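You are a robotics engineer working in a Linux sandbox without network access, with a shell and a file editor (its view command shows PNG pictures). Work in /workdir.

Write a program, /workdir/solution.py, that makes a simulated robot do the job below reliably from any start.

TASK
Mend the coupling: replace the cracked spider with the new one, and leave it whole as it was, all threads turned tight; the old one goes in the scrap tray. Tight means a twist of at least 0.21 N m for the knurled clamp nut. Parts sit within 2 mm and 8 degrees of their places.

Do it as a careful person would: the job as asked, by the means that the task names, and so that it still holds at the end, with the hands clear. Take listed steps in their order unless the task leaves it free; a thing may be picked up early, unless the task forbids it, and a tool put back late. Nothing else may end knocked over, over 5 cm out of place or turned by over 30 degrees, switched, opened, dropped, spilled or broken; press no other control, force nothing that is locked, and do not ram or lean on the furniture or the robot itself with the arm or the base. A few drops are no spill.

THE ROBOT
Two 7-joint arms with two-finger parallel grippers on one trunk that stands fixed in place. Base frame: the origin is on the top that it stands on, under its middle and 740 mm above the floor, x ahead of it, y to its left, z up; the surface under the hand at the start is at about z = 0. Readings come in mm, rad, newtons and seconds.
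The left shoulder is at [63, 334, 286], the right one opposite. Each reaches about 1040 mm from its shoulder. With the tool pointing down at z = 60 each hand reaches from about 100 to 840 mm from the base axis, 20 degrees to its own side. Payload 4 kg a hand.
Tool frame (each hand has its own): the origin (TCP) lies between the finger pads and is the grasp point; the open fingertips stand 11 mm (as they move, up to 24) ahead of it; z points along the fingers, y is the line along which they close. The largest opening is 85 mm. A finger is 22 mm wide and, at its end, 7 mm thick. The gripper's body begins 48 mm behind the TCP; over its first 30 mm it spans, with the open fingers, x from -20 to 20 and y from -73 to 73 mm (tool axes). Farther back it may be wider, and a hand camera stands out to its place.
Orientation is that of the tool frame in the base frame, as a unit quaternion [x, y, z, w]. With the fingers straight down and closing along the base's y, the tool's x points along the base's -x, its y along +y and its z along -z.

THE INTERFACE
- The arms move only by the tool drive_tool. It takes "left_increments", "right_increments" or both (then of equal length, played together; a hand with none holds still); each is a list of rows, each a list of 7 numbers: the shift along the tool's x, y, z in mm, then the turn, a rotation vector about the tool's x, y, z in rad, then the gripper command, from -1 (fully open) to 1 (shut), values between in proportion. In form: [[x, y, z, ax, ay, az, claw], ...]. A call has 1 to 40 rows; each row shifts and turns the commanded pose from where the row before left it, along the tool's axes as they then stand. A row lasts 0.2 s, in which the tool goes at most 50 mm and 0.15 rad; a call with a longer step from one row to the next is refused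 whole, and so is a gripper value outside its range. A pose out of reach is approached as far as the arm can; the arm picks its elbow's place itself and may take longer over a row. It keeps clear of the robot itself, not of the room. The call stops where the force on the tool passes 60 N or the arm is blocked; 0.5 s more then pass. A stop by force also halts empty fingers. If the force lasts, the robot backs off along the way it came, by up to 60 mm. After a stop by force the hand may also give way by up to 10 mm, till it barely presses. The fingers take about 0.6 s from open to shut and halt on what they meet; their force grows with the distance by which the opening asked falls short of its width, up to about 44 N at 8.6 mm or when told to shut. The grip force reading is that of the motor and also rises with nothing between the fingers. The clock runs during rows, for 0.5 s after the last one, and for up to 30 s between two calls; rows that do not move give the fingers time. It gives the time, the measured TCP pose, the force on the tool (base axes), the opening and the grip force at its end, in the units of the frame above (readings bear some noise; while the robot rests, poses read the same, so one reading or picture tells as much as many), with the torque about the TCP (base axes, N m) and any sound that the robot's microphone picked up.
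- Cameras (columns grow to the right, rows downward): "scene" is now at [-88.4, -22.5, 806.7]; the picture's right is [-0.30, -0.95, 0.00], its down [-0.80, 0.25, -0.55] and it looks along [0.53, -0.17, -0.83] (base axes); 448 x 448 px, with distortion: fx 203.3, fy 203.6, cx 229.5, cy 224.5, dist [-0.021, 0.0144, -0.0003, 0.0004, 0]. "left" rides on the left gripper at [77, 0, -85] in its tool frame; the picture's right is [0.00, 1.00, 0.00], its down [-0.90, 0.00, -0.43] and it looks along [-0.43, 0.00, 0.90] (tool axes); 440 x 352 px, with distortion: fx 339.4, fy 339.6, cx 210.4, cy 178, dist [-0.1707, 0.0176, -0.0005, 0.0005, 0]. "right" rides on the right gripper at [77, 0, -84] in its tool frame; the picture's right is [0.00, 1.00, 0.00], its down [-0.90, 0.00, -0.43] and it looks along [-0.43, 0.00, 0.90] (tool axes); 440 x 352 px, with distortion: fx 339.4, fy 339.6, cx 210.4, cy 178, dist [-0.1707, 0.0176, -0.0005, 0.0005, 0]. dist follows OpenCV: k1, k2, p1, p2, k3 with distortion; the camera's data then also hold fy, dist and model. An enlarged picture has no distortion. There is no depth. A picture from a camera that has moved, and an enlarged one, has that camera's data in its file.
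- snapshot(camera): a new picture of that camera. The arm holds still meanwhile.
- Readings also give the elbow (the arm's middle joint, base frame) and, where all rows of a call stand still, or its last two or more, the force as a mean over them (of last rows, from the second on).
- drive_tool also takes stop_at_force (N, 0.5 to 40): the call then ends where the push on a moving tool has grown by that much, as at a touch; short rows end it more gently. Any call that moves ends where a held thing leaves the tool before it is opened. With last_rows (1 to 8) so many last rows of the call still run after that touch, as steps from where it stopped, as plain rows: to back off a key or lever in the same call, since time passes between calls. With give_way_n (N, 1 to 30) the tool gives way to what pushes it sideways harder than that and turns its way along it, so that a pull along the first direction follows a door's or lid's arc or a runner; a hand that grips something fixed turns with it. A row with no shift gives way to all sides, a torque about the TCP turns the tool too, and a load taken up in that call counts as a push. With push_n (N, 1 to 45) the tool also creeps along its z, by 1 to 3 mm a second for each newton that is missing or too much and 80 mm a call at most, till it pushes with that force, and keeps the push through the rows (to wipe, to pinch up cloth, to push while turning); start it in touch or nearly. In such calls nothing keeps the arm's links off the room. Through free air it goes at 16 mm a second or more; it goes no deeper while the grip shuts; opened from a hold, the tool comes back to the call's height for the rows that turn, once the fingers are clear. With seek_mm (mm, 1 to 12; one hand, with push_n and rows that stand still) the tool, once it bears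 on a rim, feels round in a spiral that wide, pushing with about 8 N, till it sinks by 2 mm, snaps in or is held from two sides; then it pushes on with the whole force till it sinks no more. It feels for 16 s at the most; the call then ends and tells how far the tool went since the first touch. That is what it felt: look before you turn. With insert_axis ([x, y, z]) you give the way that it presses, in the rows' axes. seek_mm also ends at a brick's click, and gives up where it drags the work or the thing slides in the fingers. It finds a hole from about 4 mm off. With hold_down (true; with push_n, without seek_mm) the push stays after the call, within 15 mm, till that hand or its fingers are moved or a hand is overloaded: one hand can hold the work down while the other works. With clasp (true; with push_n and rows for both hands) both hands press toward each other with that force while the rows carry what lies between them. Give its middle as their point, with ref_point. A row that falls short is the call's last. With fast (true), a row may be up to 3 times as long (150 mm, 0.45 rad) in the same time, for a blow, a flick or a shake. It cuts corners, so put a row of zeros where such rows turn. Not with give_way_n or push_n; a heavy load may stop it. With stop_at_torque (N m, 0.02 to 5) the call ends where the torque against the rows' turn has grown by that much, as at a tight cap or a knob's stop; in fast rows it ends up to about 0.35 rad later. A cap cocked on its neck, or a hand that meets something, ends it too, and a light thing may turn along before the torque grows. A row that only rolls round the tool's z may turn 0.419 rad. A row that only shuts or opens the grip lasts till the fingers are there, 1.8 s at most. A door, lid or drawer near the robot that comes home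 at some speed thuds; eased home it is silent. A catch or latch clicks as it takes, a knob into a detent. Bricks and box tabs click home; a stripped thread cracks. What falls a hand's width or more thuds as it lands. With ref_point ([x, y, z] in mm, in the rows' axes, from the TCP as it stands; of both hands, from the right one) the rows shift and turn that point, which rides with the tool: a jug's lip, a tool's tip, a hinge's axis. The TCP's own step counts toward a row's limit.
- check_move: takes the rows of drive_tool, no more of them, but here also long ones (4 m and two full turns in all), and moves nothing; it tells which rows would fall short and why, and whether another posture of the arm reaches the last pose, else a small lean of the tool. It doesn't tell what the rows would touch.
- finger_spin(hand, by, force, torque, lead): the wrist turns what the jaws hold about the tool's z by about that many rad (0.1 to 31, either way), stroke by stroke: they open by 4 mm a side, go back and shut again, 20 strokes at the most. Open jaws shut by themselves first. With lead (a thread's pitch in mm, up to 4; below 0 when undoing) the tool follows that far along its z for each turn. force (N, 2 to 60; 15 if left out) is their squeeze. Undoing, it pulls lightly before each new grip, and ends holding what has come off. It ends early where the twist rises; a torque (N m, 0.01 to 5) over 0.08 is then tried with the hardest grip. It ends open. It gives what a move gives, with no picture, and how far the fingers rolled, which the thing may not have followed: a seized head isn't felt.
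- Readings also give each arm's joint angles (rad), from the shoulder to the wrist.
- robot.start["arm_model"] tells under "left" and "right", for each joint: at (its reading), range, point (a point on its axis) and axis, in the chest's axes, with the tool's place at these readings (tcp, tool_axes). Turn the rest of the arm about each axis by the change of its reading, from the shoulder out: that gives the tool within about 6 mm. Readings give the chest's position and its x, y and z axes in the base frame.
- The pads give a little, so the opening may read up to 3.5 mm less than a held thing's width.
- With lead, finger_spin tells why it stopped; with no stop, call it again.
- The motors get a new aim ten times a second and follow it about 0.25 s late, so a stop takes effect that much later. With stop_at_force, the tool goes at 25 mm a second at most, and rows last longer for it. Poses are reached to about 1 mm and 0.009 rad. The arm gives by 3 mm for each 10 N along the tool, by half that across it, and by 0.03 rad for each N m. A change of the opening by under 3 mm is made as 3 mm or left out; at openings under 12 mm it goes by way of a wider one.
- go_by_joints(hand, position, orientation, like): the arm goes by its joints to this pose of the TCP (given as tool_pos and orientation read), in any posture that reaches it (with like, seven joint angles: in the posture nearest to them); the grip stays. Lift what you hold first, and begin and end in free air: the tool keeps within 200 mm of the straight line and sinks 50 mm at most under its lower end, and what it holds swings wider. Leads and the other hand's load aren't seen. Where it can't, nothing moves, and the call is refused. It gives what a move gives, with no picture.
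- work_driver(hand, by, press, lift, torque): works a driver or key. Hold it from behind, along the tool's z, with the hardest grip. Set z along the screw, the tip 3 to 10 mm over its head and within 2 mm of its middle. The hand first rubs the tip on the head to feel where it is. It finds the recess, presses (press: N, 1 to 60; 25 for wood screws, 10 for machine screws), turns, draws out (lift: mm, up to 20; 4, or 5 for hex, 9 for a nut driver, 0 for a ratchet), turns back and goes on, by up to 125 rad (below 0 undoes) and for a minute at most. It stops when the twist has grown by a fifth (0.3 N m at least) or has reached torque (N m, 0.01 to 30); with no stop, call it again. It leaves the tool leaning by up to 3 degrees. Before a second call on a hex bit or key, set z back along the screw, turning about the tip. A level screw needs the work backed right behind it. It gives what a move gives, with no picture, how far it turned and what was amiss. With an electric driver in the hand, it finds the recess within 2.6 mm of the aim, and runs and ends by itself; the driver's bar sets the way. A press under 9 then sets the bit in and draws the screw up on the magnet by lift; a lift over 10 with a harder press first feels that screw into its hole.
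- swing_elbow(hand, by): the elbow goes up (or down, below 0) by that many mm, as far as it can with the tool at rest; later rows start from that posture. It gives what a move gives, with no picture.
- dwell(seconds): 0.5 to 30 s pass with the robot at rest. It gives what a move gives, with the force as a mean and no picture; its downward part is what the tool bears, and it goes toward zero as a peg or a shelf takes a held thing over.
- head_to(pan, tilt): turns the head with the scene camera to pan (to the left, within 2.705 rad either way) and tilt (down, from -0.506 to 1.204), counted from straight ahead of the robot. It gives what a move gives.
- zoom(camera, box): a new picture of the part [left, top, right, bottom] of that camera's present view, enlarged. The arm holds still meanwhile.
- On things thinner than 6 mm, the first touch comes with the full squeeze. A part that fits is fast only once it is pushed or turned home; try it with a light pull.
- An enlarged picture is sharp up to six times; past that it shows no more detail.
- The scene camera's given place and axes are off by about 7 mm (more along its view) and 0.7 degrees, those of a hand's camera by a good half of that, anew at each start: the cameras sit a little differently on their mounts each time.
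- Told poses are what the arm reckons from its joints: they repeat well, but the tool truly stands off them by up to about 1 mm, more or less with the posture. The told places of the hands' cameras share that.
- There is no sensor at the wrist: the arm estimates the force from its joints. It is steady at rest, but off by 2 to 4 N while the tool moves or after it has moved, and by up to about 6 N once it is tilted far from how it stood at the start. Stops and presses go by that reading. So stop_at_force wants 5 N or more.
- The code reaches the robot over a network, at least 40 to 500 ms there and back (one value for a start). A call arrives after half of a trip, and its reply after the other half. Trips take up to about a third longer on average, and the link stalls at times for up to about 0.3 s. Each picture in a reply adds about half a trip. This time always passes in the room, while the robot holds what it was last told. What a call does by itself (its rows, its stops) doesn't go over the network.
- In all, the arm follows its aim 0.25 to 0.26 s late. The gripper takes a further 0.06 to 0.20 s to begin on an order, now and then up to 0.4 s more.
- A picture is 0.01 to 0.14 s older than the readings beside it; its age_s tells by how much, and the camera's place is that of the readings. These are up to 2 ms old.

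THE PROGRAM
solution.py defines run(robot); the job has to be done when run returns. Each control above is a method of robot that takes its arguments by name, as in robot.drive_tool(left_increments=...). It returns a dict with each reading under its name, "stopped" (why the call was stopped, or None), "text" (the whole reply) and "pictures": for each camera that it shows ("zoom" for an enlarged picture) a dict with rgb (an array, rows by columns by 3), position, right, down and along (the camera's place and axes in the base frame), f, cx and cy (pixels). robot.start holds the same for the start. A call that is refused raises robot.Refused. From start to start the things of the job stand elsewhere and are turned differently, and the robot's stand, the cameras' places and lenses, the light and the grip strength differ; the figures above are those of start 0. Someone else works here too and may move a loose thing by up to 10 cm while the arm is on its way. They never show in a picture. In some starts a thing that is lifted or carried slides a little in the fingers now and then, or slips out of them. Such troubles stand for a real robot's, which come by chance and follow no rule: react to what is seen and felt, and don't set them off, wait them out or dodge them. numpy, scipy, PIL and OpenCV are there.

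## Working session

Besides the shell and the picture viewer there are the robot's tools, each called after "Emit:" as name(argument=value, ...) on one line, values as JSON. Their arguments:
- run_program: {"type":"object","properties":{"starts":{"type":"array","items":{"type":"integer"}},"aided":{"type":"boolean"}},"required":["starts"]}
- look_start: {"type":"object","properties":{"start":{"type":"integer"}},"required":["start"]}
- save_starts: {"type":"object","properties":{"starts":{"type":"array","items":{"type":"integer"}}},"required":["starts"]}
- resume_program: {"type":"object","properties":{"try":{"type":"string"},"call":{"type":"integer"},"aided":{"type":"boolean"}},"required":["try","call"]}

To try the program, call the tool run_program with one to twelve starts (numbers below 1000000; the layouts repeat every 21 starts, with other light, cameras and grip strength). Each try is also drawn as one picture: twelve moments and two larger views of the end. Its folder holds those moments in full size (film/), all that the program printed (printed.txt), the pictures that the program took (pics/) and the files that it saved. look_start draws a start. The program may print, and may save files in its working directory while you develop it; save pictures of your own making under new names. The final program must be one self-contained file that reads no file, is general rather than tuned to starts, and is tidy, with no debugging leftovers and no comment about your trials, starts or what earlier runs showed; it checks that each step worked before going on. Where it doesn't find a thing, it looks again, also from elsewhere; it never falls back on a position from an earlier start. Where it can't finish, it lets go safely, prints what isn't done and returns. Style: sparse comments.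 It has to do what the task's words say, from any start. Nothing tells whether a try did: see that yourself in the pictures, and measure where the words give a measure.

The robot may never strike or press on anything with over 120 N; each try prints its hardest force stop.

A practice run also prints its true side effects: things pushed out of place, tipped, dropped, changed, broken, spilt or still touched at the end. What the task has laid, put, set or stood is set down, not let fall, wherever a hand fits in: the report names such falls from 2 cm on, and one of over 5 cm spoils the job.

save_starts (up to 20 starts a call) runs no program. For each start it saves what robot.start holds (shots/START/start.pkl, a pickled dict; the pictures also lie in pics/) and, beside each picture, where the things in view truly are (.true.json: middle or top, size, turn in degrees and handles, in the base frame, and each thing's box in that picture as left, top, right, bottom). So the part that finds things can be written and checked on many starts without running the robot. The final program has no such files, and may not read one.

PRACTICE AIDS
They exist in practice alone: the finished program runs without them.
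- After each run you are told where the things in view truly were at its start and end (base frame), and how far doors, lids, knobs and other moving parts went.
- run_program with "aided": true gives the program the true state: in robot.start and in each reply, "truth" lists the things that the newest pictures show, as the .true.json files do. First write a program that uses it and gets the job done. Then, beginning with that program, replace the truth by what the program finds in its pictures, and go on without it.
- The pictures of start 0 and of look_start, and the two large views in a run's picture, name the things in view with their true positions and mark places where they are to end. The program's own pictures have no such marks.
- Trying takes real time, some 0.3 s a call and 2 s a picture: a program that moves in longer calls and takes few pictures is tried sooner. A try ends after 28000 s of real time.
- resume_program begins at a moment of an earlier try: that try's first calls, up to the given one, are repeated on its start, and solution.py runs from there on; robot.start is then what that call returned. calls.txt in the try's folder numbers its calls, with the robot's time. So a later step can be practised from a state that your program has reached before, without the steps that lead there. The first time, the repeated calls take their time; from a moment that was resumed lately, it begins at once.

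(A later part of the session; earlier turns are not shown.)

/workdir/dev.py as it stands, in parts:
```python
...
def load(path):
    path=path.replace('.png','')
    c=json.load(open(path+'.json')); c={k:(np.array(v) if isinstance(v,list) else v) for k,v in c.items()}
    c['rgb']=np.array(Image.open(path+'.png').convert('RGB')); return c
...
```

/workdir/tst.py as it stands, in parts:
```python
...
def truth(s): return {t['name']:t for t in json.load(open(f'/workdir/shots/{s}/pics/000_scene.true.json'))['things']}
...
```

```bash
cd /workdir && cat src/c_vision.py
```

```text
# ---------------------------------------------------------------- seeing

NO_FIX = Pose(np.zeros(3), np.eye(3))
RAY_STEPS = np.r_[np.geomspace(1.2, 25, 16), np.arange(31, 160, 7)]


class View:
    """A picture with its camera; fix corrects the camera's told place, and blockers are (pose, solid) in the way."""

    def __init__(self, picture, fix=NO_FIX, blockers=()):
        self.blockers = list(blockers)
        self.rgb = np.asarray(picture["rgb"], np.float32)
        self.told = Pose(picture["position"], np.array([picture[k] for k in ("right", "down", "along")]).T)
        self.camera = self.told * fix
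        self.f = np.array([picture["f"], picture.get("fy") or picture["f"]])
        self.middle = np.array([picture["cx"], picture["cy"]])
        self.dist = picture.get("dist")
        self.size = np.array(self.rgb.shape[1::-1])
        self.tone = cv2.GaussianBlur(np.log(self.rgb + 25), (0, 0), 0.8)

    def project(self, points, camera=None):
        camera = camera or self.camera
        local = (points - camera.p) @ camera.R
        xy = local[..., :2] / np.maximum(local[..., 2:], 1.0)
        if self.dist is not None:
            r2 = np.minimum((xy ** 2).sum(-1, keepdims=True), 2.0)
            xy = xy * (1 + self.dist[0] * r2 + self.dist[1] * r2 ** 2)
        return xy * self.f + self.middle

    def holds(self, pixels, border=2):
        return ((pixels > border) & (pixels < self.size - 1 - border)).all(-1)

    def scale(self, point):
        """Pixels for each mm at a point."""
        return self.f[0] / np.linalg.norm(point - self.camera.p)

    def sample(self, image, pixels):
        pixels = np.asarray(pixels, np.float32)
        return cv2.remap(image, pixels[..., 0], pixels[..., 1], cv2.INTER_LINEAR, borderMode=cv2.BORDER_REPLICATE)

    def colours(self, points):
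        return self.sample(self.rgb, self.project(points)[None])[0]

    def sees(self, shape, pose):
        """Which edge points of a shape nothing hides."""
        points = pose.map(shape.points)
        rays = self.camera.p - points
        rays /= np.linalg.norm(rays, axis=1, keepdims=True)
        on_way = points[:, None] + rays[:, None] * RAY_STEPS[:, None]
        hidden = np.zeros(len(points), bool)
        for place, solid in [(pose, shape.solid)] + self.blockers:
            hidden |= solid(place.inverse().map(on_way)).any(1)
        return ~hidden


def trace_edges(view, shape, pose, reach):
    """Looks across each visible edge of the shape, within reach mm, for the edge in the picture."""
    seen = view.sees(shape, pose)
    points = pose.map(shape.points[seen])
    pixels = view.project(points)
    along = view.project(points + 0.2 * shape.tangents[seen] @ pose.R.T) - pixels
    along /= np.linalg.norm(along, axis=1, keepdims=True) + 1e-9
    inside = view.holds(pixels)
    if inside.sum() < 12:
        return None
    index, pixels, along = np.flatnonzero(seen)[inside], pixels[inside], along[inside]
    across = along @ [[0, 1], [-1, 0]]
    scale = view.scale(pose.p)
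    span = max(reach * scale, 2.0)
    steps = np.arange(-np.ceil(span) - 1, np.ceil(span) + 1.1, 0.5)
    line = pixels[:, None] + across[:, None] * steps[:, None]
    profile = sum(view.sample(view.tone, line + along[:, None] * s * 0.4 * scale) for s in (-1, 0, 1)) / 3
    slope = np.linalg.norm(profile[:, 4:] - profile[:, :-4], axis=2)
    steps = steps[2:-2]
    peak = (slope >= np.roll(slope, 1, 1)) & (slope >= np.roll(slope, -1, 1))
    peak[:, [0, -1]] = False
    merit = peak * np.sqrt(slope) * np.exp(-0.7 * (steps / span) ** 2)
    rows, best = np.arange(len(index)), np.clip(merit.argmax(1), 1, len(steps) - 2)
    before, at, after = (slope[rows, best + k] for k in (-1, 0, 1))
    shift = steps[best] + 0.25 * np.clip((before - after) / np.minimum(before - 2 * at + after, -1e-6), -1, 1)
    weight = np.clip((at - 0.025) / 0.09, 0, 1) * peak[rows, best]
    return index, pixels + across * shift[:, None], across / scale, weight


def edge_errors(view, shape, pose, trace, camera=None):
    index, found, across, _ = trace
    return ((view.project(pose.map(shape.points[index]), camera) - found) * across).sum(1)


def support(view, shape, pose, within=0.45):
    """The share of the shape's edges that the picture shows where they should be."""
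    trace = trace_edges(view, shape, pose, 1.2)
    if trace is None:
        return 0.0
    within = max(within, 0.8 / view.scale(pose.p))
    close = np.abs(edge_errors(view, shape, pose, trace)) < within
    return float((close * trace[3]).sum() / max(len(close), 0.35 * len(shape.points)))


def robust_step(errors, size, weight, softness, prior):
    """A few reweighted Gauss-Newton steps on errors(x), from x = 0."""
    x = np.zeros(size)
    base = errors(x)
    slopes = np.stack([(errors(step) - base) / 1e-4 for step in np.eye(size) * 1e-4], 1)
    for _ in range(6):
        w = weight / (1 + ((base + slopes @ x) / softness) ** 2) ** 1.5
        x = -np.linalg.solve(slopes.T @ (slopes * w[:, None]) + np.diag(prior), slopes.T @ (w * base))
    return x


DAMPING = np.array([0.01, 0.01, 0.01, 5.0, 5.0, 5.0])
LEVEL, FREE = [0, 1, 5], [0, 1, 2, 3, 4, 5]


def fit(views, shape, pose, free=LEVEL, reaches=(2.5, 1.5, 0.9, 0.6)):
    """Moves the pose till the shape's edges lie on those of the pictures. Gives the pose and its support."""
    axes = np.eye(6)[[k for k in free if k != 5 or shape.period]]
    for reach in reaches:
        traces = [(v, t) for v in views if (t := trace_edges(v, shape, pose, reach)) is not None]
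        if not traces:
            return pose, 0.0

        def errors(x):
            return np.concatenate([edge_errors(v, shape, pose.nudged(x @ axes), t) for v, t in traces])

        weight = np.concatenate([t[3] for _, t in traces])
        pose = pose.nudged(robust_step(errors, len(axes), weight, reach / 2.5, axes @ DAMPING) @ axes)
    return pose, float(np.mean([support(v, shape, pose) for v in views]))


def fit_camera(views, shape, seen):
    """Finds the camera's mounting error from views of a level shape, seen at these poses."""
    z = seen[0].p[2]
    rims = [pose.map(shape.points) for pose in seen]
    pixels = [view.project(rim) for view, rim in zip(views, rims)]
    units = np.array([1, 1, 1, 0.002, 0.002, 0.002])

    def errors(x):
        fix, pose = NO_FIX.nudged(x[:6] * units), Pose.flat(x[6:8], z, x[8])
        off = [(v.project(pose.map(shape.points), v.told * fix) - px) / v.scale(pose.p) for v, px in zip(views, pixels)]
        return np.r_[np.ravel([o.mean(0) for o in off]), 0.02 * x[:6], x[8] - seen[0].yaw]

    x = least_squares(errors, np.r_[np.zeros(6), seen[0].p[:2], seen[0].yaw]).x
    fix, pose = NO_FIX.nudged(x[:6] * units), Pose.flat(x[6:8], z, x[8])
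    for reach in (2.0, 1.2, 0.8, 0.6):
        for view in views:
            view.camera = view.told * fix
        traces = [(v, t) for v in views if (t := trace_edges(v, shape, pose, reach)) is not None]

        def errors(x):
            moved = pose.nudged(np.r_[x[6:8], 0, 0, 0, x[8]])
            return np.concatenate([edge_errors(v, shape, moved, t, v.told * fix.nudged(x[:6])) for v, t in traces])

        prior = np.r_[[0.02] * 3, [3e4] * 3, 0.01, 0.01, 5.0 if shape.period else 1e9]
        x = robust_step(errors, 9, np.concatenate([t[3] for _, t in traces]), reach / 2.5, prior)
        fix, pose = fix.nudged(x[:6]), pose.nudged(np.r_[x[6:8], 0, 0, 0, x[8]])
    for view in views:
        view.camera = view.told * fix
    return fix, pose, min(support(v, shape, pose) for v in views)


class Plan:
    """The picture laid out on a level plane, round a middle; rows run along y and columns along x."""

    def __init__(self, view, middle, z, half, cell):
        self.cell, self.z = cell, z
        self.corner = np.array(middle[:2], float) - half
        count = np.broadcast_to(np.round(2 * np.array(half) / cell).astype(int) + 1, 2)
        self.xy = self.corner + cell * np.stack(np.meshgrid(np.arange(count[0]), np.arange(count[1])), -1)
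        pixels = view.project(np.dstack([self.xy, np.full(self.xy.shape[:2], float(z))]))
        blur = 0.4 * cell * view.scale(np.r_[middle[:2], z])
        self.rgb = view.sample(cv2.GaussianBlur(view.rgb, (0, 0), max(blur, 0.4)), pixels)
        self.shown = view.holds(pixels, 1)

    def place(self, column, row):
        return self.corner + self.cell * np.array([column, row])

    def spread(self, mask, outline):
        """The share of an outline's points (mm from each cell) that fall on the mask."""
        cells = np.round(np.asarray(outline)[:, :2] / self.cell).astype(int)
        r = np.abs(cells).max()
        kernel = np.zeros((2 * r + 1, 2 * r + 1), np.float32)
        np.add.at(kernel, (cells[:, 1] + r, cells[:, 0] + r), 1 / len(cells))
        return cv2.filter2D(np.float32(mask), -1, kernel, borderType=cv2.BORDER_CONSTANT)


def match(view, shape, middle, z, half, cell=0.7, count=3):
    """The places within half of the middle where a level shape with its foot at z best explains the picture."""
    plan = Plan(view, middle, z + shape.height, half + shape.radius + 2, cell)
    tone = cv2.GaussianBlur(np.log(plan.rgb + 25), (0, 0), 0.9)
    gx, gy = (cv2.Sobel(tone, cv2.CV_32F, *d) / 4 for d in ((1, 0), (0, 1)))
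    ways = np.arange(8) * PI / 8
    slopes = [np.linalg.norm(gx * np.cos(a) + gy * np.sin(a), axis=2) for a in ways]
    sharp = [(slopes[k] - 0.8 * slopes[(k + 4) % 8]).clip(0, 0.2) / 0.2 * plan.shown for k in range(8)]
    colour = shape.colour(plan.rgb) & plan.shown
    top = np.abs(shape.points[:, 2] - shape.height) < 1.2
    best, turns = np.zeros(plan.shown.shape, np.float32), np.zeros(plan.shown.shape)
    for yaw in np.arange(0, shape.top_period - 1e-6, PI / 36) if shape.top_period else [0.0]:
        turn = rot(UP * yaw)
        points, tangents = shape.points[top] @ turn.T, shape.tangents[top] @ turn.T
        way = np.round(np.arctan2(tangents[:, 0], -tangents[:, 1]) / (PI / 8)).astype(int) % 8
        edges = sum(plan.spread(sharp[k], points[way == k]) * np.mean(way == k) for k in np.unique(way))
        score = edges * (0.2 + plan.spread(colour, shape.face @ turn.T))
        turns[score > best] = yaw
        best = np.maximum(best, score)
    best[np.abs(plan.xy - middle[:2]).max(2) > half] = 0
    poses = []
    while len(poses) < count and best.max() > 0.1:
        row, column = np.unravel_index(best.argmax(), best.shape)
        poses.append(Pose.flat(plan.place(column, row), z, turns[row, column]))
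        cv2.circle(best, (int(column), int(row)), int(4 / cell), 0, -1)
    return poses


def coloured(view, shape, pose):
    return float(shape.colour(view.colours(pose.map(shape.face))).mean())


def locate(view, shape, middle, half, heights):
    """The best pose for a loose part near the middle, level or leaning, and how sure it is (0 to 1)."""
    def rated(start, free, reaches):
        pose, score = fit([view], shape, start, free, reaches)
        return pose, score * min(1.0, 0.2 + coloured(view, shape, pose))

    cell = max(0.7, half / 120)
    starts = [pose for z in heights for pose in match(view, shape, middle, z, half, cell)]
    if shape is HUB:
        starts = [Pose.flat(pose.p, pose.p[2], yaw) for pose in starts for yaw in np.arange(6) * PI / 9]
    tried = sorted((rated(pose, LEVEL, (2.5, 1.5, 0.8)) for pose in starts), key=lambda t: -t[1])
    if not tried:
        return None, 0.0
    pose, score = tried[0]
    if score < 0.8:
        leans = [np.zeros(2)] + [0.35 * unit(a) for a in np.arange(6) * PI / 3]
        free = [rated(start.nudged(np.r_[0, 0, 0, lean, 0]), FREE, (4, 3, 2.2, 1.5, 0.9, 0.6))
                for start, _ in tried[:3] for lean in leans]
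        other, better = max(free, key=lambda t: t[1])
        if better > score + 0.08:
            return other, better
    return pose, score


def screw_bearing(view, hub):
    """The bearing of the hub's set screw if the picture shows it, else None."""
    bearings = np.arctan2(*(view.camera.p - hub.p)[1::-1]) + np.radians(np.arange(-70, 70.1, 0.5))
    band = np.mean([view.colours(hub.p + np.c_[21.1 * unit(bearings).T, np.full(len(bearings), z)]).mean(1)
                    for z in (26.5, 27.5, 28.5)], 0)
    band = np.log(band + 10).astype(np.float32)[None]
    dip = (cv2.morphologyEx(band, cv2.MORPH_CLOSE, np.ones((1, 45))) - band)[0]
    at = np.convolve(dip, np.ones(20), "same").argmax()
    if not 24 <= at < len(bearings) - 24 or dip[at - 8:at + 9].mean() < 0.22:
        return None
    near = slice(at - 22, at + 23)
    dark = np.clip(dip[near] / dip[at - 8:at + 9].mean() - 0.25, 0, 0.5)
    return float(np.average(bearings[near], weights=dark))


def blobs(plan, mask, least, most):
    """Patches of a mask with an area between least and most (mm2), as (outline in mm, area, cells)."""
    count, labels = cv2.connectedComponents(np.uint8(mask & plan.shown))
    found = []
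    for label in range(1, count):
        cells = labels == label
        area = cells.sum() * plan.cell ** 2
        if least < area < most:
            found.append((np.float32(plan.xy[cells]), area, cells))
    return sorted(found, key=lambda blob: -blob[1])


def table_colour(rgb):
    pixels = rgb.reshape(-1, 3)
    _, sat, val = hsv(pixels)
    grey = pixels[(sat < 0.3) & (val > 0.17) & (val < 0.75)]
    return np.median(grey, 0) if len(grey) > 50 else np.full(3, 110.0)


def unlike_table(rgb, table):
    """How far the hue is from the table's, and how much brighter (both as logarithms)."""
    ratio = np.log((rgb + 12) / (table + 12))
    return np.ptp(ratio, axis=-1), ratio.mean(-1)


class Overview:
    """The work top as the head camera shows it."""

    MIDDLE, HALF = np.array([320.0, -90.0]), np.array([300.0, 510.0])

    def __init__(self, view):
        self.plan = plan = Plan(view, self.MIDDLE, 10.0, self.HALF, 3.0)
        self.view = view
        x, y = plan.xy[..., 0], plan.xy[..., 1]
        self.table = table_colour(plan.rgb[plan.shown & (x < 440) & (np.abs(y) < 290)])
        tint, bright = unlike_table(plan.rgb, self.table)
        self.paper = (bright > 0.38) & (tint < 0.3) & plan.shown
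        sheet = cv2.morphologyEx(np.uint8(self.paper & (x > 380) & (np.abs(y) < 300)), cv2.MORPH_OPEN, np.ones((4, 4)))
        self.back = float(np.percentile(x[sheet > 0], 2)) if sheet.sum() > 200 else 520.0
        grey = np.float32(bright)
        rough = cv2.morphologyEx(grey, cv2.MORPH_GRADIENT, np.ones((3, 3))) > 0.2
        free = (tint < 0.14) & (np.abs(bright) < 0.45) & ~rough & plan.shown & (x < self.back)
        free = cv2.morphologyEx(np.uint8(free), cv2.MORPH_CLOSE, np.ones((2, 2)))
        self.room = cv2.distanceTransform(np.pad(free, 1), cv2.DIST_L2, 5)[1:-1, 1:-1] * plan.cell
        hue, sat, _ = hsv(plan.rgb)
        self.posts = self.places((hue > 195) & (hue < 235) & (sat > 0.4), 6000, 30000)

    def places(self, mask, least, most):
        """Middles of such patches, but not of those that are printed on paper."""
        found = []
        for outline, _, cells in blobs(self.plan, mask, least, most):
            rim = (cv2.dilate(np.uint8(cells), np.ones((9, 9))) > 0) & ~cells
            middle = np.array(cv2.minAreaRect(outline)[0])
            if middle[0] < self.back + 10 and (self.paper[rim].mean() < 0.3 or middle[0] < self.back - 40):
                found.append(middle)
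        return found

    def stands(self):
        return self.places(is_green(self.plan.rgb), 5000, 24000)

    def trays(self):
        return self.places(is_yellow(self.plan.rgb), 5000, 26000)

    def guesses(self, part):
        if part is HUB:
            return self.places(self.paper, 700, 4500)
        mask = part.colour(self.plan.rgb)
        if part is OLD:
            mask &= hsv(self.plan.rgb)[1] > 0.5
        return self.places(mask, 150, 1800 if part is NUT else 4200)
```

```bash
cd /workdir && cat lib1.py && cat src/survey.py && cat tst.py dev.py mont.py
```

```text
import numpy as np, pickle, time
from scipy.spatial.transform import Rotation as Rot
FLIP=np.diag([-1.,1,-1])
def down(yaw,tilt=0.0):
    return Rot.from_euler('ZY',[yaw,tilt]).as_matrix()@FLIP
def wrap(a,period=2*np.pi): return (a+period/2)%period-period/2
def tip(w): return 11-44+np.sqrt(57.5**2-(w/2-5.5)**2)
class Arm:
    def __init__(s,rig,side):
        s.rig=rig;s.side=side;s.claw=-1.0
        s.shoulder=np.array(rig.last['arm_model'][side]['point'][1])+rig.last['chest position']
        s.sync()
    def read(s,k): return np.array(s.rig.last[s.side+'_'+k],float)
    def pose(s): return s.read('tool_pos'),Rot.from_quat(s.read('orientation')).as_matrix()
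    def sync(s): s.p,s.R=s.pose()
    def azim(s,p): return np.arctan2(p[1]-s.shoulder[1],p[0]-s.shoulder[0])
    def yaw(s,R=None):
        R=s.R if R is None else R
        return np.arctan2(-R[0,1],R[1,1])
    def roll(s):
        q7=s.read('joint angles')[6]
        guess=np.pi+(q7 if s.side=='right' else -q7)
        return guess+wrap(s.yaw()-s.azim(s.p)-guess)
    def drive(s,rows,**k):
        rows=[[float(v) for v in r] for r in rows]
        for i in range(0,len(rows),40):
            r=s.rig.call('drive_tool',**{s.side+'_increments':rows[i:i+40]},**k)
            for row in rows[i:i+40]:
                s.p=s.p+s.R@row[:3]; s.R=s.R@Rot.from_rotvec(row[3:6]).as_matrix()
            if r['stopped']: s.sync(); return r
        p,R=s.pose()
        if np.linalg.norm(p-s.p)>3 or k: s.sync()
        return r
    def follow(s,poses,**k):
        rows=[];p,R=s.p,s.R
        for q,Q in poses:
            rows.append([*(R.T@(q-p)),*Rot.from_matrix(R.T@Q).as_rotvec(),s.claw]);p,R=q,Q
        return s.drive(rows,**k)
    def go(s,p,yaw=None,tilt=0.0,step=35,**k):
        p=np.array(p,float);p0=s.p;y0=s.yaw();t0=np.arcsin(np.clip(-(Rot.from_euler('z',-y0).as_matrix()@s.R)[0,2],-1,1))
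        if yaw is None: dy=0
        else: dy=(yaw-s.azim(p))%(2*np.pi)-s.roll()+wrap(s.azim(p)-s.azim(p0))
        n=int(max(1,np.ceil(np.linalg.norm(p-p0)/step),np.ceil(np.hypot(dy,tilt-t0)/0.13)))
        return s.follow([(p0+(p-p0)*u,down(y0+dy*u,t0+(tilt-t0)*u)) for u in np.arange(1,n+1)/n],**k)
    def shift(s,d,step=35,**k):
        d=np.array(d,float);n=int(max(1,np.ceil(np.linalg.norm(d)/step)))
        return s.follow([(s.p+d*u,s.R) for u in np.arange(1,n+1)/n],**k)
    def jaw(s,w):
        s.claw=float(np.clip(1-2*w/85,-1,1)); return s.drive([[0]*6+[s.claw]])
    def spin(s,a,rate=0.4,**k):
        n=int(np.ceil(abs(a)/rate)); return s.drive([[0,0,0,0,0,a/n,s.claw]]*n,**k)
    def show(s,tag='',names=()):
        r=s.rig.last;h=s.side
        extra=[l for l in r['text'].split('\n') if not l.startswith(('clock','left_','right_','chest','head','left joints','right joints'))]
        o=f"{tag} t{r['clock']} {r[h+'_tool_pos']} {np.round(Rot.from_matrix(s.pose()[1]@FLIP).as_euler('xyz',degrees=True),1)} F{r[h+'_force']} Tz{r[h+'_ft_torque'][2]} w{r[h+'_width']} q7 {r[h+'_joint angles'][6]} {r['stopped'] or ''} {extra or ''}"
        for t in r.get('truth',[]):
            if any(n in t['name'] for n in names): o+=f" | {t['name'][-7:]} {t.get('centre')} {t['yaw']} {t.get('tilt')}"
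        print(o.replace('.0,',',').replace('.0]',']'))
class Rig:
    def __init__(s,robot):
        s.r=robot;s.last=dict(robot.start)
        if 'arm_model' not in s.last: s.last['arm_model']={h:{'point':[0,[61,y,0]]} for h,y in (('left',334),('right',-335))}
        s.left=Arm(s,'left');s.right=Arm(s,'right')
    def call(s,name,**k):
        r=getattr(s.r,name)(**k); s.last={**s.last,**r}; return r
    def truth(s,n):
        return [t for t in s.last['truth'] if n in t['name']][0]
def look(g,A,P,half=45):
    R=A.pose()[1];p=A.pose()[0]
    d=R.T@(np.array(P)-p)-[77,0,-85]; z=d@[-.4305,0,.9026]
    u=215+339*d[1]/z; v=177+339*(d@[-.9026,0,-.4305])/z; h=339*half/z
    g.call('zoom',camera=A.side,box=[int(max(0,u-h*1.25)),int(max(0,v-h)),int(min(440,u+h*1.25)),int(min(352,v+h))])
def run(robot):
    g=Rig(robot)
    T={t['name']:t for t in robot.start['truth']}
    c=np.array(T['coupling stand']['centre'][:2]); sp=np.array(T['new spider']['centre']); tr=np.array(T['scrap tray']['centre'])
    print(T['new spider'])
    print(robot.check_move(left_increments=[[0,0,500,0,0,0,-1]]))
    for A,y in ((g.left,520),(g.right,-600)):
        A.go([380,y,330],A.azim([380,y])+1.0)
    g.call('snapshot',camera='scene')
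    sc=g.last['pictures']['scene']
    def box(P):
        d=np.array(P)-sc['position'];z=d@sc['along'];u=sc['cx']+sc['f']*(d@sc['right'])/z;v=sc['cy']+sc['f']*(d@sc['down'])/z
        h=max(u.max()-u.min(),v.max()-v.min())/2;a=(u.max()+u.min())/2;b=(v.max()+v.min())/2
        return [int(max(0,a-h)),int(max(0,b-h)),int(min(448,a+h)),int(min(448,b+h))]
    g.call('zoom',camera='scene',box=box([[x,y,0] for x in (50,560) for y in (-580,300)]))
    A=g.right if np.hypot(*(c-g.right.shoulder[:2]))>255 else g.left
    az=A.azim(c)
    A.go([*c,300],az+np.pi-2.3)
    A.go([*c,150],az+np.pi-2.3);look(g,A,[*c,95],40);A.show('v')
    for k in range(3):
        A.spin(-1.53);look(g,A,[*c,95],40);A.show('v')
    A.spin(1.53)
    A.go([*c,230]);look(g,A,[*c,95],40);g.call('snapshot',camera=A.side)
    print(g.last[A.side+'_joint angles'],g.last[A.side+'_elbow'])
    if A is g.left:
        A.go([380,400,330],A.azim([380,400])+np.pi); A=g.right
    r=np.hypot(*(sp[:2]-A.shoulder[:2])); tilt=np.arcsin(np.clip((265-r)/310,0,1))
    A.go([*sp[:2],200],A.azim(sp)+np.pi,-tilt)
    A.go([*sp[:2],100],A.azim(sp)+np.pi,-tilt);A.show('spider');look(g,A,sp,50);g.call('snapshot',camera=A.side)
    A.go([*tr[:2],170],A.azim(tr)+np.pi-1.5);g.call('snapshot',camera=A.side);A.show('tray')
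import glob,sys,json,time
import numpy as np,cv2
from PIL import Image
from dev import load
src=''.join(open(f).read() for f in sorted(glob.glob('/workdir/src/[a-z]_*.py')))
exec(src)
def draw(view,shape,pose,k=2):
    im=cv2.resize(view.rgb.astype(np.uint8),None,fx=k,fy=k,interpolation=cv2.INTER_CUBIC)
    seen=view.sees(shape,pose)
    for u,v in view.project(pose.map(shape.points[seen])):
        cv2.circle(im,(int(round(((u+.5)*k-.5)*16)),int(round(((v+.5)*k-.5)*16))),20,(0,255,255),-1,cv2.LINE_AA,4)
    return im
def tile(ims,cols,out='/tmp/m.png',scale=1):
    h=max(i.shape[0] for i in ims);w=max(i.shape[1] for i in ims);M=np.zeros((h*((len(ims)+cols-1)//cols),w*cols,3),np.uint8)
    for k,i in enumerate(ims): M[(k//cols)*h:(k//cols)*h+i.shape[0],(k%cols)*w:(k%cols)*w+i.shape[1]]=i
    Image.fromarray(cv2.resize(M,None,fx=scale,fy=scale,interpolation=cv2.INTER_AREA)).save(out)
def truth(s): return {t['name']:t for t in json.load(open(f'/workdir/shots/{s}/pics/000_scene.true.json'))['things']}
np.set_printoptions(precision=2,suppress=True,linewidth=170)
import json,numpy as np,cv2
from PIL import Image
def load(path):
    path=path.replace('.png','')
    c=json.load(open(path+'.json')); c={k:(np.array(v) if isinstance(v,list) else v) for k,v in c.items()}
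    c['rgb']=np.array(Image.open(path+'.png').convert('RGB')); return c
def proj(c,P):
    d=P-c['position']; z=d@c['along']; x=d@c['right']/z; y=d@c['down']/z
    if 'dist' in c:
        k1,k2,p1,p2,k3=c['dist']; r=x*x+y*y; s=1+k1*r+k2*r*r
        x,y=x*s+2*p1*x*y+p2*(r+2*x*x),y*s+p1*(r+2*y*y)+2*p2*x*y
    return np.stack([c['cx']+c['f']*x,c['cy']+c.get('fy',c['f'])*y],-1)
def rect(c,ctr,half,res,yaw=0):
    g=np.arange(-half,half,res); X,Y=np.meshgrid(g,-g); cs,sn=np.cos(yaw),np.sin(yaw)
    P=np.stack([ctr[0]+cs*X-sn*Y,ctr[1]+sn*X+cs*Y,0*X+ctr[2]],-1); uv=proj(c,P).astype(np.float32)
    return cv2.remap(c['rgb'],uv[...,0],uv[...,1],cv2.INTER_CUBIC)
def grid(im,half,res,step=5):
    im=im.copy()
    for t in np.arange(-30,31,step):
        k=int(round((t+half)/res)); col=(0,255,255) if t==0 else (0,120,255)
        im[k,::3]=col; im[::3,k]=col
    return im
import sys
from PIL import Image, ImageDraw
def mont(files,out='/tmp/m.png',cols=3,scale=1.0):
    ims=[Image.open(f).convert('RGB') for f in files]
    ims=[i.resize((int(i.width*scale),int(i.height*scale)),Image.LANCZOS) for i in ims]
    w=max(i.width for i in ims);h=max(i.height for i in ims)
    cols=min(cols,len(ims))
    M=Image.new('RGB',(w*cols,h*((len(ims)+cols-1)//cols)))
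    for k,(i,f) in enumerate(zip(ims,files)):
        M.paste(i,((k%cols)*w,(k//cols)*h)); ImageDraw.Draw(M).text(((k%cols)*w+2,(k//cols)*h+2),f[-30:],fill=(0,255,255))
    M.save(out)
if __name__=='__main__':
    mont(sys.argv[3:],cols=int(sys.argv[1]),scale=float(sys.argv[2]))
```

View /workdir/start0/pics/000_scene.png

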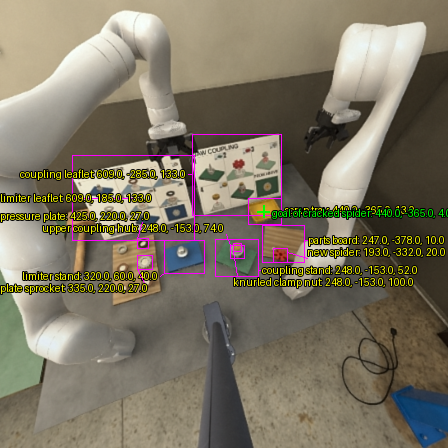

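```bash
cd /workdir && ls runs runs/007_start0 runs/007_start0/pics runs/008_start15/pics && cat shots/0/pics/000_scene.true.json | head -c 3500; echo; cat runs/007_start0/printed.txt | cut -c1-260 | head -40; nproc
```

```text
runs:
002_start0
003_start0
004_start0
005_start0
006_start0
007_start0
008_start11
008_start14
008_start15
008_start18
008_start5
008_start9

runs/007_start0:
calls.txt
film
film.png
pics
printed.txt
solution.py

runs/007_start0/pics:
078_right.json
078_right.png
088_right.json
088_right.png
089_zoom.json
089_zoom.png
092_right.json
092_right.png
096_right.json
096_right.png
102_right.json
102_right.png
103_zoom.json
103_zoom.png
106_right.json
106_right.png
107_zoom.json
107_zoom.png
109_right.json
109_right.png
110_zoom.json
110_zoom.png
112_right.json
112_right.png
113_zoom.json
113_zoom.png

runs/008_start15/pics:
000_left.json
000_left.png
000_right.json
000_right.png
000_scene.json
000_scene.png
005_scene.json
005_scene.png
006_zoom.json
006_zoom.png
010_zoom.json
010_zoom.png
012_zoom.json
012_zoom.png
014_zoom.json
014_zoom.png
017_zoom.json
017_zoom.png
020_zoom.json
020_zoom.png
021_right.json
021_right.png
025_zoom.json
025_zoom.png
026_right.json
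026_right.png
029_right.json
029_right.png
{"time_s": 0.0, "things": [{"name": "coupling stand", "centre": [248.0, -153.0, 52.0], "size": [150.0, 110.0, 103.0], "yaw": -133.0, "tilt": 0, "foot_top_z": [0.0, 103.0], "box": [215, 239, 258, 276]}, {"name": "new spider", "centre": [193.0, -332.0, 20.0], "size": [54.0, 56.0, 16.0], "yaw": 23.0, "tilt": 0, "foot_top_z": [12.0, 28.0], "box": [273, 248, 287, 262]}, {"name": "upper coupling hub", "centre": [248.0, -153.0, 74.0], "size": [54.0, 54.0, 35.0], "yaw": -73.0, "tilt": 0, "foot_top_z": [57.0, 92.0], "box": [230, 245, 244, 258]}, {"name": "knurled clamp nut", "centre": [248.0, -153.0, 100.0], "size": [32.0, 32.0, 17.0], "yaw": -133.0, "tilt": 0, "foot_top_z": [92.0, 109.0], "box": [233, 243, 241, 251]}, {"name": "scrap", "top": [440.0, -365.0, 4.0], "size": [134.0, 104.0], "yaw": -90.0}, {"name": "scrap tray", "centre": [440.0, -365.0, 13.0], "size": [140.0, 110.0, 25.0], "yaw": -90.0, "tilt": 0, "foot_top_z": [0.0, 25.0], "box": [248, 198, 281, 224]}, {"name": "limiter leaflet", "centre": [609.0, 185.0, 133.0], "size": [420.0, 193.0, 265.0], "yaw": -90.0, "tilt": 0, "foot_top_z": [0.0, 265.0], "box": [72, 155, 194, 240]}, {"name": "coupling leaflet", "centre": [609.0, -285.0, 133.0], "size": [420.0, 193.0, 265.0], "yaw": -90.0, "tilt": 0, "foot_top_z": [0.0, 265.0], "box": [192, 134, 281, 215]}, {"name": "limiter stand", "centre": [320.0, 60.0, 40.0], "size": [150.0, 110.0, 79.0], "yaw": -90.0, "tilt": 0, "foot_top_z": [0.0, 79.0], "box": [164, 240, 204, 273]}, {"name": "parts board", "centre": [247.0, -378.0, 10.0], "size": [180.0, 160.0, 20.0], "yaw": -117.0, "tilt": 0, "foot_top_z": [0.0, 20.0], "box": [262, 225, 304, 262]}, {"name": "pressure plate", "centre": [425.0, 220.0, 27.0], "size": [44.0, 44.0, 6.0], "yaw": -55.0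, "tilt": 0, "foot_top_z": [24.0, 30.0], "box": [137, 238, 148, 248]}, {"name": "plate sprocket", "centre": [335.0, 220.0, 27.0], "size": [59.0, 58.0, 6.0], "yaw": -90.0, "tilt": 0, "foot_top_z": [24.0, 30.0], "box": [137, 255, 152, 269]}]}
start t126.3 [248.1, -152.8, 128.4] [0.2 0.1 4.5] F[-1.7, 0.3, -2.6] Tz-0.04 w31.2 q7 1.4   | amp nut [248, -153, 111] 0.0 1
lift t127.3 [248, -153, 153.7] [0.1 0.1 4.5] F[-1.4, 0.7, -1.5] Tz-0.16 w31.2 q7 1.464   | g stand [248, -153, 52] -133.0 0 | amp nut [248, -153, 136] -1.0 1
low t133.3 [370.1, -231, 34.9] [ 6.000e-01 -1.000e-01 -1.358e+02] F[-0.6, 0.4, -0.6] Tz-0.07 w31.2 q7 -0.314   | amp nut [370, -231, 17] -141.0 1
touch t135.3 [370.1, -231.1, 26.2] [ 6.000e-01 -1.000e-01 -1.358e+02] F[-0.9, -0.4, 0.4] Tz-0.08 w31.2 q7 -0.339 stopped in row 7 (right hand): the force on the tool changed by as much as was asked; the commanded pose now lies on the row's line, as far along a
left t137.9 [370.2, -231.2, 146.7] [   0.5    0.  -135.8] F[-0.3, -1, -1.3] Tz-0.01 w50.4 q7 0.005   | amp nut [370, -231, 9] -141.0 0
hub t144.3 [248, -153.4, 101.4] [  -0.3   -0.  -136. ] F[-2.1, -0.1, 0.6] Tz-0.08 w42.0 q7 -0.539   | ing hub [248, -153, 75] -73.0 0
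hub up t145.3 [248.4, -153, 106.6] [  -0.3   -0.  -136. ] F[-0.2, -2.3, -1.6] Tz-0.16 w42.0 q7 -0.517   | ing hub [248, -153, 80] -73.0 0 |  spider [248, -153, 62] -133.0 0
hub up t147.0 [248.1, -152.8, 157.2] [  -0.3   -0.  -136. ] F[-0.8, -0.8, -2.1] Tz-0.02 w42.0 q7 -0.311   | g stand [248, -153, 52] -133.0 0 | ing hub [248, -153, 130] -73.0 0 |  spider [248, -153, 62] -133.0 0
low t149.8 [369.8, -130.1, 52.1] [  -0.3   -0.  -136. ] F[-1.3, 0.3, 0.2] Tz-0.15 w42.0 q7 -0.463   | ing hub [369, -130, 25] -72.0 0
touch t151.8 [370.4, -130.6, 44.2] [  -0.3   -0.  -136. ] F[-0.9, -0.1, 1.3] Tz-0.05 w42.0 q7 -0.475 stopped in row 7 (right hand): the force on the tool changed by as much as was asked; the commanded pose now lies on the row's line, as far along as the tool g
left t154.2 [370.2, -130.5, 144.1] [-2.00e-01  1.00e-01 -1.36e+02] F[-1.3, -0.1, -0.7] Tz-0.09 w85.1 q7 -0.271   | ing hub [370, -130, 18] -72.0 0
side t159.7 [267.3, -133.2, 149.9] [-1.000e-01  2.040e+01 -1.362e+02] F[-0.7, 1.7, -0.8] Tz-0.06 w85.1 q7 -0.747  ['2.01 times; it has an f, cx and cy of its own']
2
```

```bash
cd /workdir && python3 - <<'E'
from tst import *
for s in range(20):
    T=truth(s)
    o=f'{s:2d}'
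    for n,t in T.items():
        c=t.get('centre') or t.get('top')
        if any(k in n for k in ('stand','new spider','tray','board','limiter')):
            o+=f" | {n[:9]} {np.round(c).astype(int).tolist()} {t.get('yaw')}"+(f" tilt{t.get('tilt')}" if t.get('tilt') else '')
    print(o)
import pickle
d=pickle.load(open('shots/0/start.pkl','rb'))
print(d.keys()); print(d['arm_model']['right']); print(d['text'])
E
```

```text
 0 | coupling  [248, -153, 52] -133.0 | new spide [193, -332, 20] 23.0 | scrap tra [440, -365, 13] -90.0 | limiter l [609, 185, 133] -90.0 | limiter s [320, 60, 40] -90.0 | parts boa [247, -378, 10] -117.0
 1 | coupling  [245, -145, 52] -143.0 | new spide [268, -331, 20] -171.0 | scrap tra [440, -365, 13] -90.0 | parts boa [254, -361, 10] -103.0 | limiter l [609, 185, 133] -90.0 | limiter s [320, 60, 40] -90.0
 2 | coupling  [281, -189, 52] -77.0 | new spide [264, -335, 20] 157.0 | limiter l [559, 135, 133] -90.0 | scrap tra [390, -415, 13] -90.0 | limiter s [270, 10, 40] -90.0 | parts boa [225, -402, 10] -91.0
 3 | coupling  [249, -148, 52] -47.0 | new spide [189, -309, 20] -45.0 | scrap tra [440, -365, 13] -90.0 | limiter l [609, 185, 133] -90.0 | limiter s [320, 60, 40] -90.0 | parts boa [273, -364, 10] -79.0
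 4 | coupling  [371, -155, 52] -115.0 | new spide [209, -443, 20] -88.0 | scrap tra [440, -365, 13] -90.0 | parts boa [259, -412, 10] -77.0 | limiter l [609, 185, 133] -90.0 | limiter s [320, 60, 40] -90.0
 5 | coupling  [351, -157, 52] -152.0 | new spide [169, -347, 20] -109.0 | limiter s [320, 60, 40] -90.0 | limiter l [609, 185, 133] -90.0 | scrap tra [440, -365, 13] -90.0 | parts boa [247, -403, 10] -91.0
 6 | coupling  [175, -146, 52] -117.0 | new spide [341, -239, 8] 11.0 | limiter s [320, 60, 40] -90.0 | scrap tra [440, -365, 13] -90.0 | limiter l [609, 185, 133] -90.0 | parts boa [275, -365, 10] -90.0
 7 | coupling  [359, -157, 52] -38.0 | new spide [233, -407, 20] 52.0 | limiter l [609, 185, 133] -90.0 | scrap tra [440, -365, 13] -90.0 | limiter s [320, 60, 40] -90.0 | parts boa [250, -407, 10] -59.0
 8 | coupling  [191, 16, 52] -133.0 | new spide [345, 45, 8] 12.0 | limiter l [559, 335, 133] -90.0 | scrap tra [390, -215, 13] -90.0 | limiter s [270, 210, 40] -90.0 | parts boa [285, 415, 14] -90.0
 9 | coupling  [160, -54, 52] -87.0 | new spide [404, -6, 8] 47.0 | limiter l [609, 285, 133] -90.0 | limiter s [320, 160, 40] -90.0 | scrap tra [440, -265, 13] -90.0 | parts boa [275, -265, 10] -90.0
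10 | coupling  [347, 98, 52] -115.0 | new spide [352, -166, 20] -39.0 | parts boa [346, -137, 10] -90.0 | limiter s [270, 310, 40] -90.0 | limiter l [559, 435, 133] -90.0 | scrap tra [172, 86, 13] -105.0
11 | coupling  [156, 92, 52] -80.0 | new spide [213, -157, 20] 113.0 | limiter l [559, 435, 133] -90.0 | limiter s [270, 310, 40] -90.0 | scrap tra [352, 111, 13] 62.0 | parts boa [285, 515, 14] -90.0
12 | coupling  [370, -155, 52] -34.0 | new spide [218, -372, 20] 144.0 | limiter s [320, 60, 40] -90.0 | scrap tra [440, -365, 13] -90.0 | limiter l [609, 185, 133] -90.0
13 | coupling  [404, -124, 52] -97.0 | new spide [330, -321, 20] 135.0 | scrap tra [440, -365, 13] -90.0 | parts boa [246, -352, 10] -117.0 | limiter l [609, 185, 133] -90.0 | limiter s [320, 60, 40] -90.0
14 | coupling  [125, -142, 52] -149.0 | new spide [354, -155, 8] -122.0 | limiter l [559, 185, 133] -90.0 | scrap tra [390, -365, 13] -90.0 | limiter s [270, 60, 40] -90.0 | parts boa [225, -365, 10] -90.0
15 | coupling  [300, -156, 52] -98.0 | new spide [158, -310, 16] -167.0 tilt18 | scrap tra [440, -365, 13] -90.0 | parts boa [253, -396, 10] -89.0 | limiter l [609, 185, 133] -90.0 | limiter s [320, 60, 40] -90.0
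16 | coupling  [312, -172, 52] -24.0 | new spide [216, -422, 20] 142.0 | scrap tra [440, -365, 13] -90.0 | limiter l [609, 185, 133] -90.0 | parts boa [271, -387, 10] -82.0 | limiter s [320, 60, 40] -90.0
17 | coupling  [286, -176, 52] -129.0 | new spide [276, -326, 20] -65.0 | limiter l [559, 135, 133] -90.0 | scrap tra [390, -415, 13] -90.0 | limiter s [270, 10, 40] -90.0 | parts boa [226, -417, 10] -86.0
18 | coupling  [186, 110, 52] -102.0 | new spide [236, -134, 17] 79.0 tilt21 | parts boa [322, -162, 10] -98.0 | scrap tra [335, 107, 13] 90.0 | limiter s [270, 310, 40] -90.0 | limiter l [559, 435, 133] -90.0
19 | coupling  [265, -147, 52] -89.0 | new spide [409, -139, 8] 7.0 | scrap tra [440, -365, 13] -90.0 | parts boa [275, -365, 10] -90.0 | limiter s [320, 60, 40] -90.0 | limiter l [609, 185, 133] -90.0
dict_keys(['stopped', 'text', 'clock', 'left_tool_pos', 'left_orientation', 'left_force', 'left_ft_torque', 'left_width', 'left_finger_force', 'left_joint angles', 'left_elbow', 'right_tool_pos', 'right_orientation', 'right_force', 'right_ft_torque', 'right_width', 'right_finger_force', 'right_joint angles', 'right_elbow', 'chest position', 'chest axes', 'head pan, tilt', 'pictures', 'arm_model'])
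{'at': [-0.13753, 0.35814, 0.56287, 1.40674, -0.19042, 1.42995, -2.44416], 'range': [[-3.05433, 3.05433], [-2.19911, 2.19911], [-3.05433, 3.05433], [0.03491, 2.53073], [-3.05433, 3.05433], [-2.04204, 2.04204], [-3.05433, 3.05433]], 'point': [[60.0, -330.0, -128.3], [59.3, -335.3, 0.0], [131.4, -351.7, 197.1], [208.4, -357.0, 392.9], [370.4, -484.7, 362.6], [450.9, -552.0, 347.8], [451.1, -551.9, 180.4]], 'axis': [[0.0, 0.0, 1.0], [0.1371, 0.9906, 0.0], [-0.3473, 0.0481, -0.9365], [0.611, 0.7692, -0.1871], [-0.7586, 0.6365, 0.1395], [0.6428, 0.766, 0.0002], [-0.0008, 0.0004, 1.0]], 'slides': [False, False, False, False, False, False, False], 'tcp': [451.2, -552.0, 38.3], 'tool_axes': [[-1.0, 0.0007, -0.0008], [0.0007, 1.0, -0.0004], [0.0008, -0.0004, -1.0]]}
clock: 0.0
left_tool_pos: [460.0, -12.8, 375.5]
left_orientation: [0.0, 1.0, -0.001, 0.001]
left_force: [-0.1, -0.1, 0.0]
left_ft_torque: [0.01, -0.01, 0.0]
left_width: 85.1
left_finger_force: 0.0
left_joint angles: [0.609, 0.545, -0.206, 0.915, 0.106, 1.689, 2.368]
left_elbow: [241.2, 209.7, 646.0]
right_tool_pos: [450.8, -552.1, 324.0]
right_orientation: [0.001, 1.0, 0.0, 0.0]
right_force: [0.0, 0.1, 0.1]
right_ft_torque: [-0.01, 0.0, 0.0]
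right_width: 85.1
right_finger_force: 0.1
right_joint angles: [-0.138, 0.358, 0.564, 1.407, -0.19, 1.429, -2.443]
right_elbow: [208.1, -357.0, 678.9]
chest position: [0.1, 0.1, 285.8]
chest axes: [[1.0, -0.0004, 0.0], [0.0004, 1.0, 0.0], [0.0, 0.0, 1.0]]
head pan, tilt: [-0.305, 0.986]
```

```bash
cd /workdir && python3 mont.py 4 0.8 runs/007_start0/pics/*.png && cat runs/007_start0/solution.py | tail -45; cat runs/007_start0/calls.txt | tail -5
```

```text
        r=s.rig.last;h=s.side
        extra=[l for l in r['text'].split('\n') if not l.startswith(('clock','left_','right_','chest','head','left joints','right joints'))]
        o=f"{tag} t{r['clock']} {r[h+'_tool_pos']} {np.round(Rot.from_matrix(s.pose()[1]@FLIP).as_euler('xyz',degrees=True),1)} F{r[h+'_force']} Tz{r[h+'_ft_torque'][2]} w{r[h+'_width']} q7 {r[h+'_joint angles'][6]} {r['stopped'] or ''} {extra or ''}"
        for t in r.get('truth',[]):
            if any(n in t['name'] for n in names): o+=f" | {t['name'][-7:]} {t.get('centre')} {t['yaw']} {t.get('tilt')}"
        print(o.replace('.0,',',').replace('.0]',']'))
class Rig:
    def __init__(s,robot):
        s.r=robot;s.last=dict(robot.start)
        if 'arm_model' not in s.last: s.last['arm_model']={h:{'point':[0,[61,y,0]]} for h,y in (('left',334),('right',-335))}
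        s.left=Arm(s,'left');s.right=Arm(s,'right')
    def call(s,name,**k):
        r=getattr(s.r,name)(**k); s.last={**s.last,**r}; return r
    def truth(s,n):
        return [t for t in s.last['truth'] if n in t['name']][0]
def look(g,A,P,half=45):
    r=g.call('snapshot',camera=A.side); c=r['pictures'][A.side]
    d=np.array(P)-c['position']; z=d@c['along']
    u=c['cx']+c['f']*(d@c['right'])/z; v=c['cy']+c['f']*(d@c['down'])/z; h=c['f']*half/z
    g.call('zoom',camera=A.side,box=[int(max(0,u-h*1.25)),int(max(0,v-h)),int(min(440,u+h*1.25)),int(min(352,v+h))])
def run(robot):
    g=Rig(robot);A=g.right;A.claw=1
    c=np.array([248,-153.]);az=A.azim(c)
    A.show('start',('clamp nut',))
    A.shift([0,0,25]);A.show('lift',('clamp nut','coupling stand'))
    g.call('snapshot',camera='right')
    p=[370,-230]
    A.go([*p,150],az+np.pi)
    A.go([*p,35],az+np.pi);A.show('low',('clamp nut',))
    A.shift([0,0,-20],step=2,stop_at_force=6);A.show('touch',('clamp nut',))
    A.jaw(50);A.shift([0,0,120]);A.show('left',('clamp nut',))
    A.jaw(85)
    A.go([*c,150],az+np.pi);look(g,A,[*c,92],35)
    A.go([*c,101],az+np.pi);A.jaw(0);A.show('hub',('hub',)); g.call('snapshot',camera='right')
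    A.shift([0,0,5]);A.show('hub up',('hub','cracked'))
    A.shift([0,0,50],step=10);A.show('hub up',('hub','cracked','coupling stand')); g.call('snapshot',camera='right')
    p=[370,-130]
    A.go([*p,156],az+np.pi)
    A.go([*p,52],az+np.pi);A.show('low',('hub',))
    A.shift([0,0,-20],step=2,stop_at_force=6);A.show('touch',('hub',))
    A.jaw(85);A.shift([0,0,100]);A.show('left',('hub',)); look(g,A,[*p,25],35)
    A.go([*c,150],az+np.pi);look(g,A,[*c,75],40)
    A.go([c[0]+60,c[1]+60,170],az+np.pi);look(g,A,[*c,75],40)
    A.go([c[0]-20,c[1]-20,130],az+np.pi,0.7);look(g,A,[*c,75],45);A.show('side')
    A.go([*c,150],az+np.pi)
88 157.9 s zoom
89 159.7 s drive_tool
90 159.8 s snapshot
91 160.0 s zoom
92 161.5 s drive_tool
```

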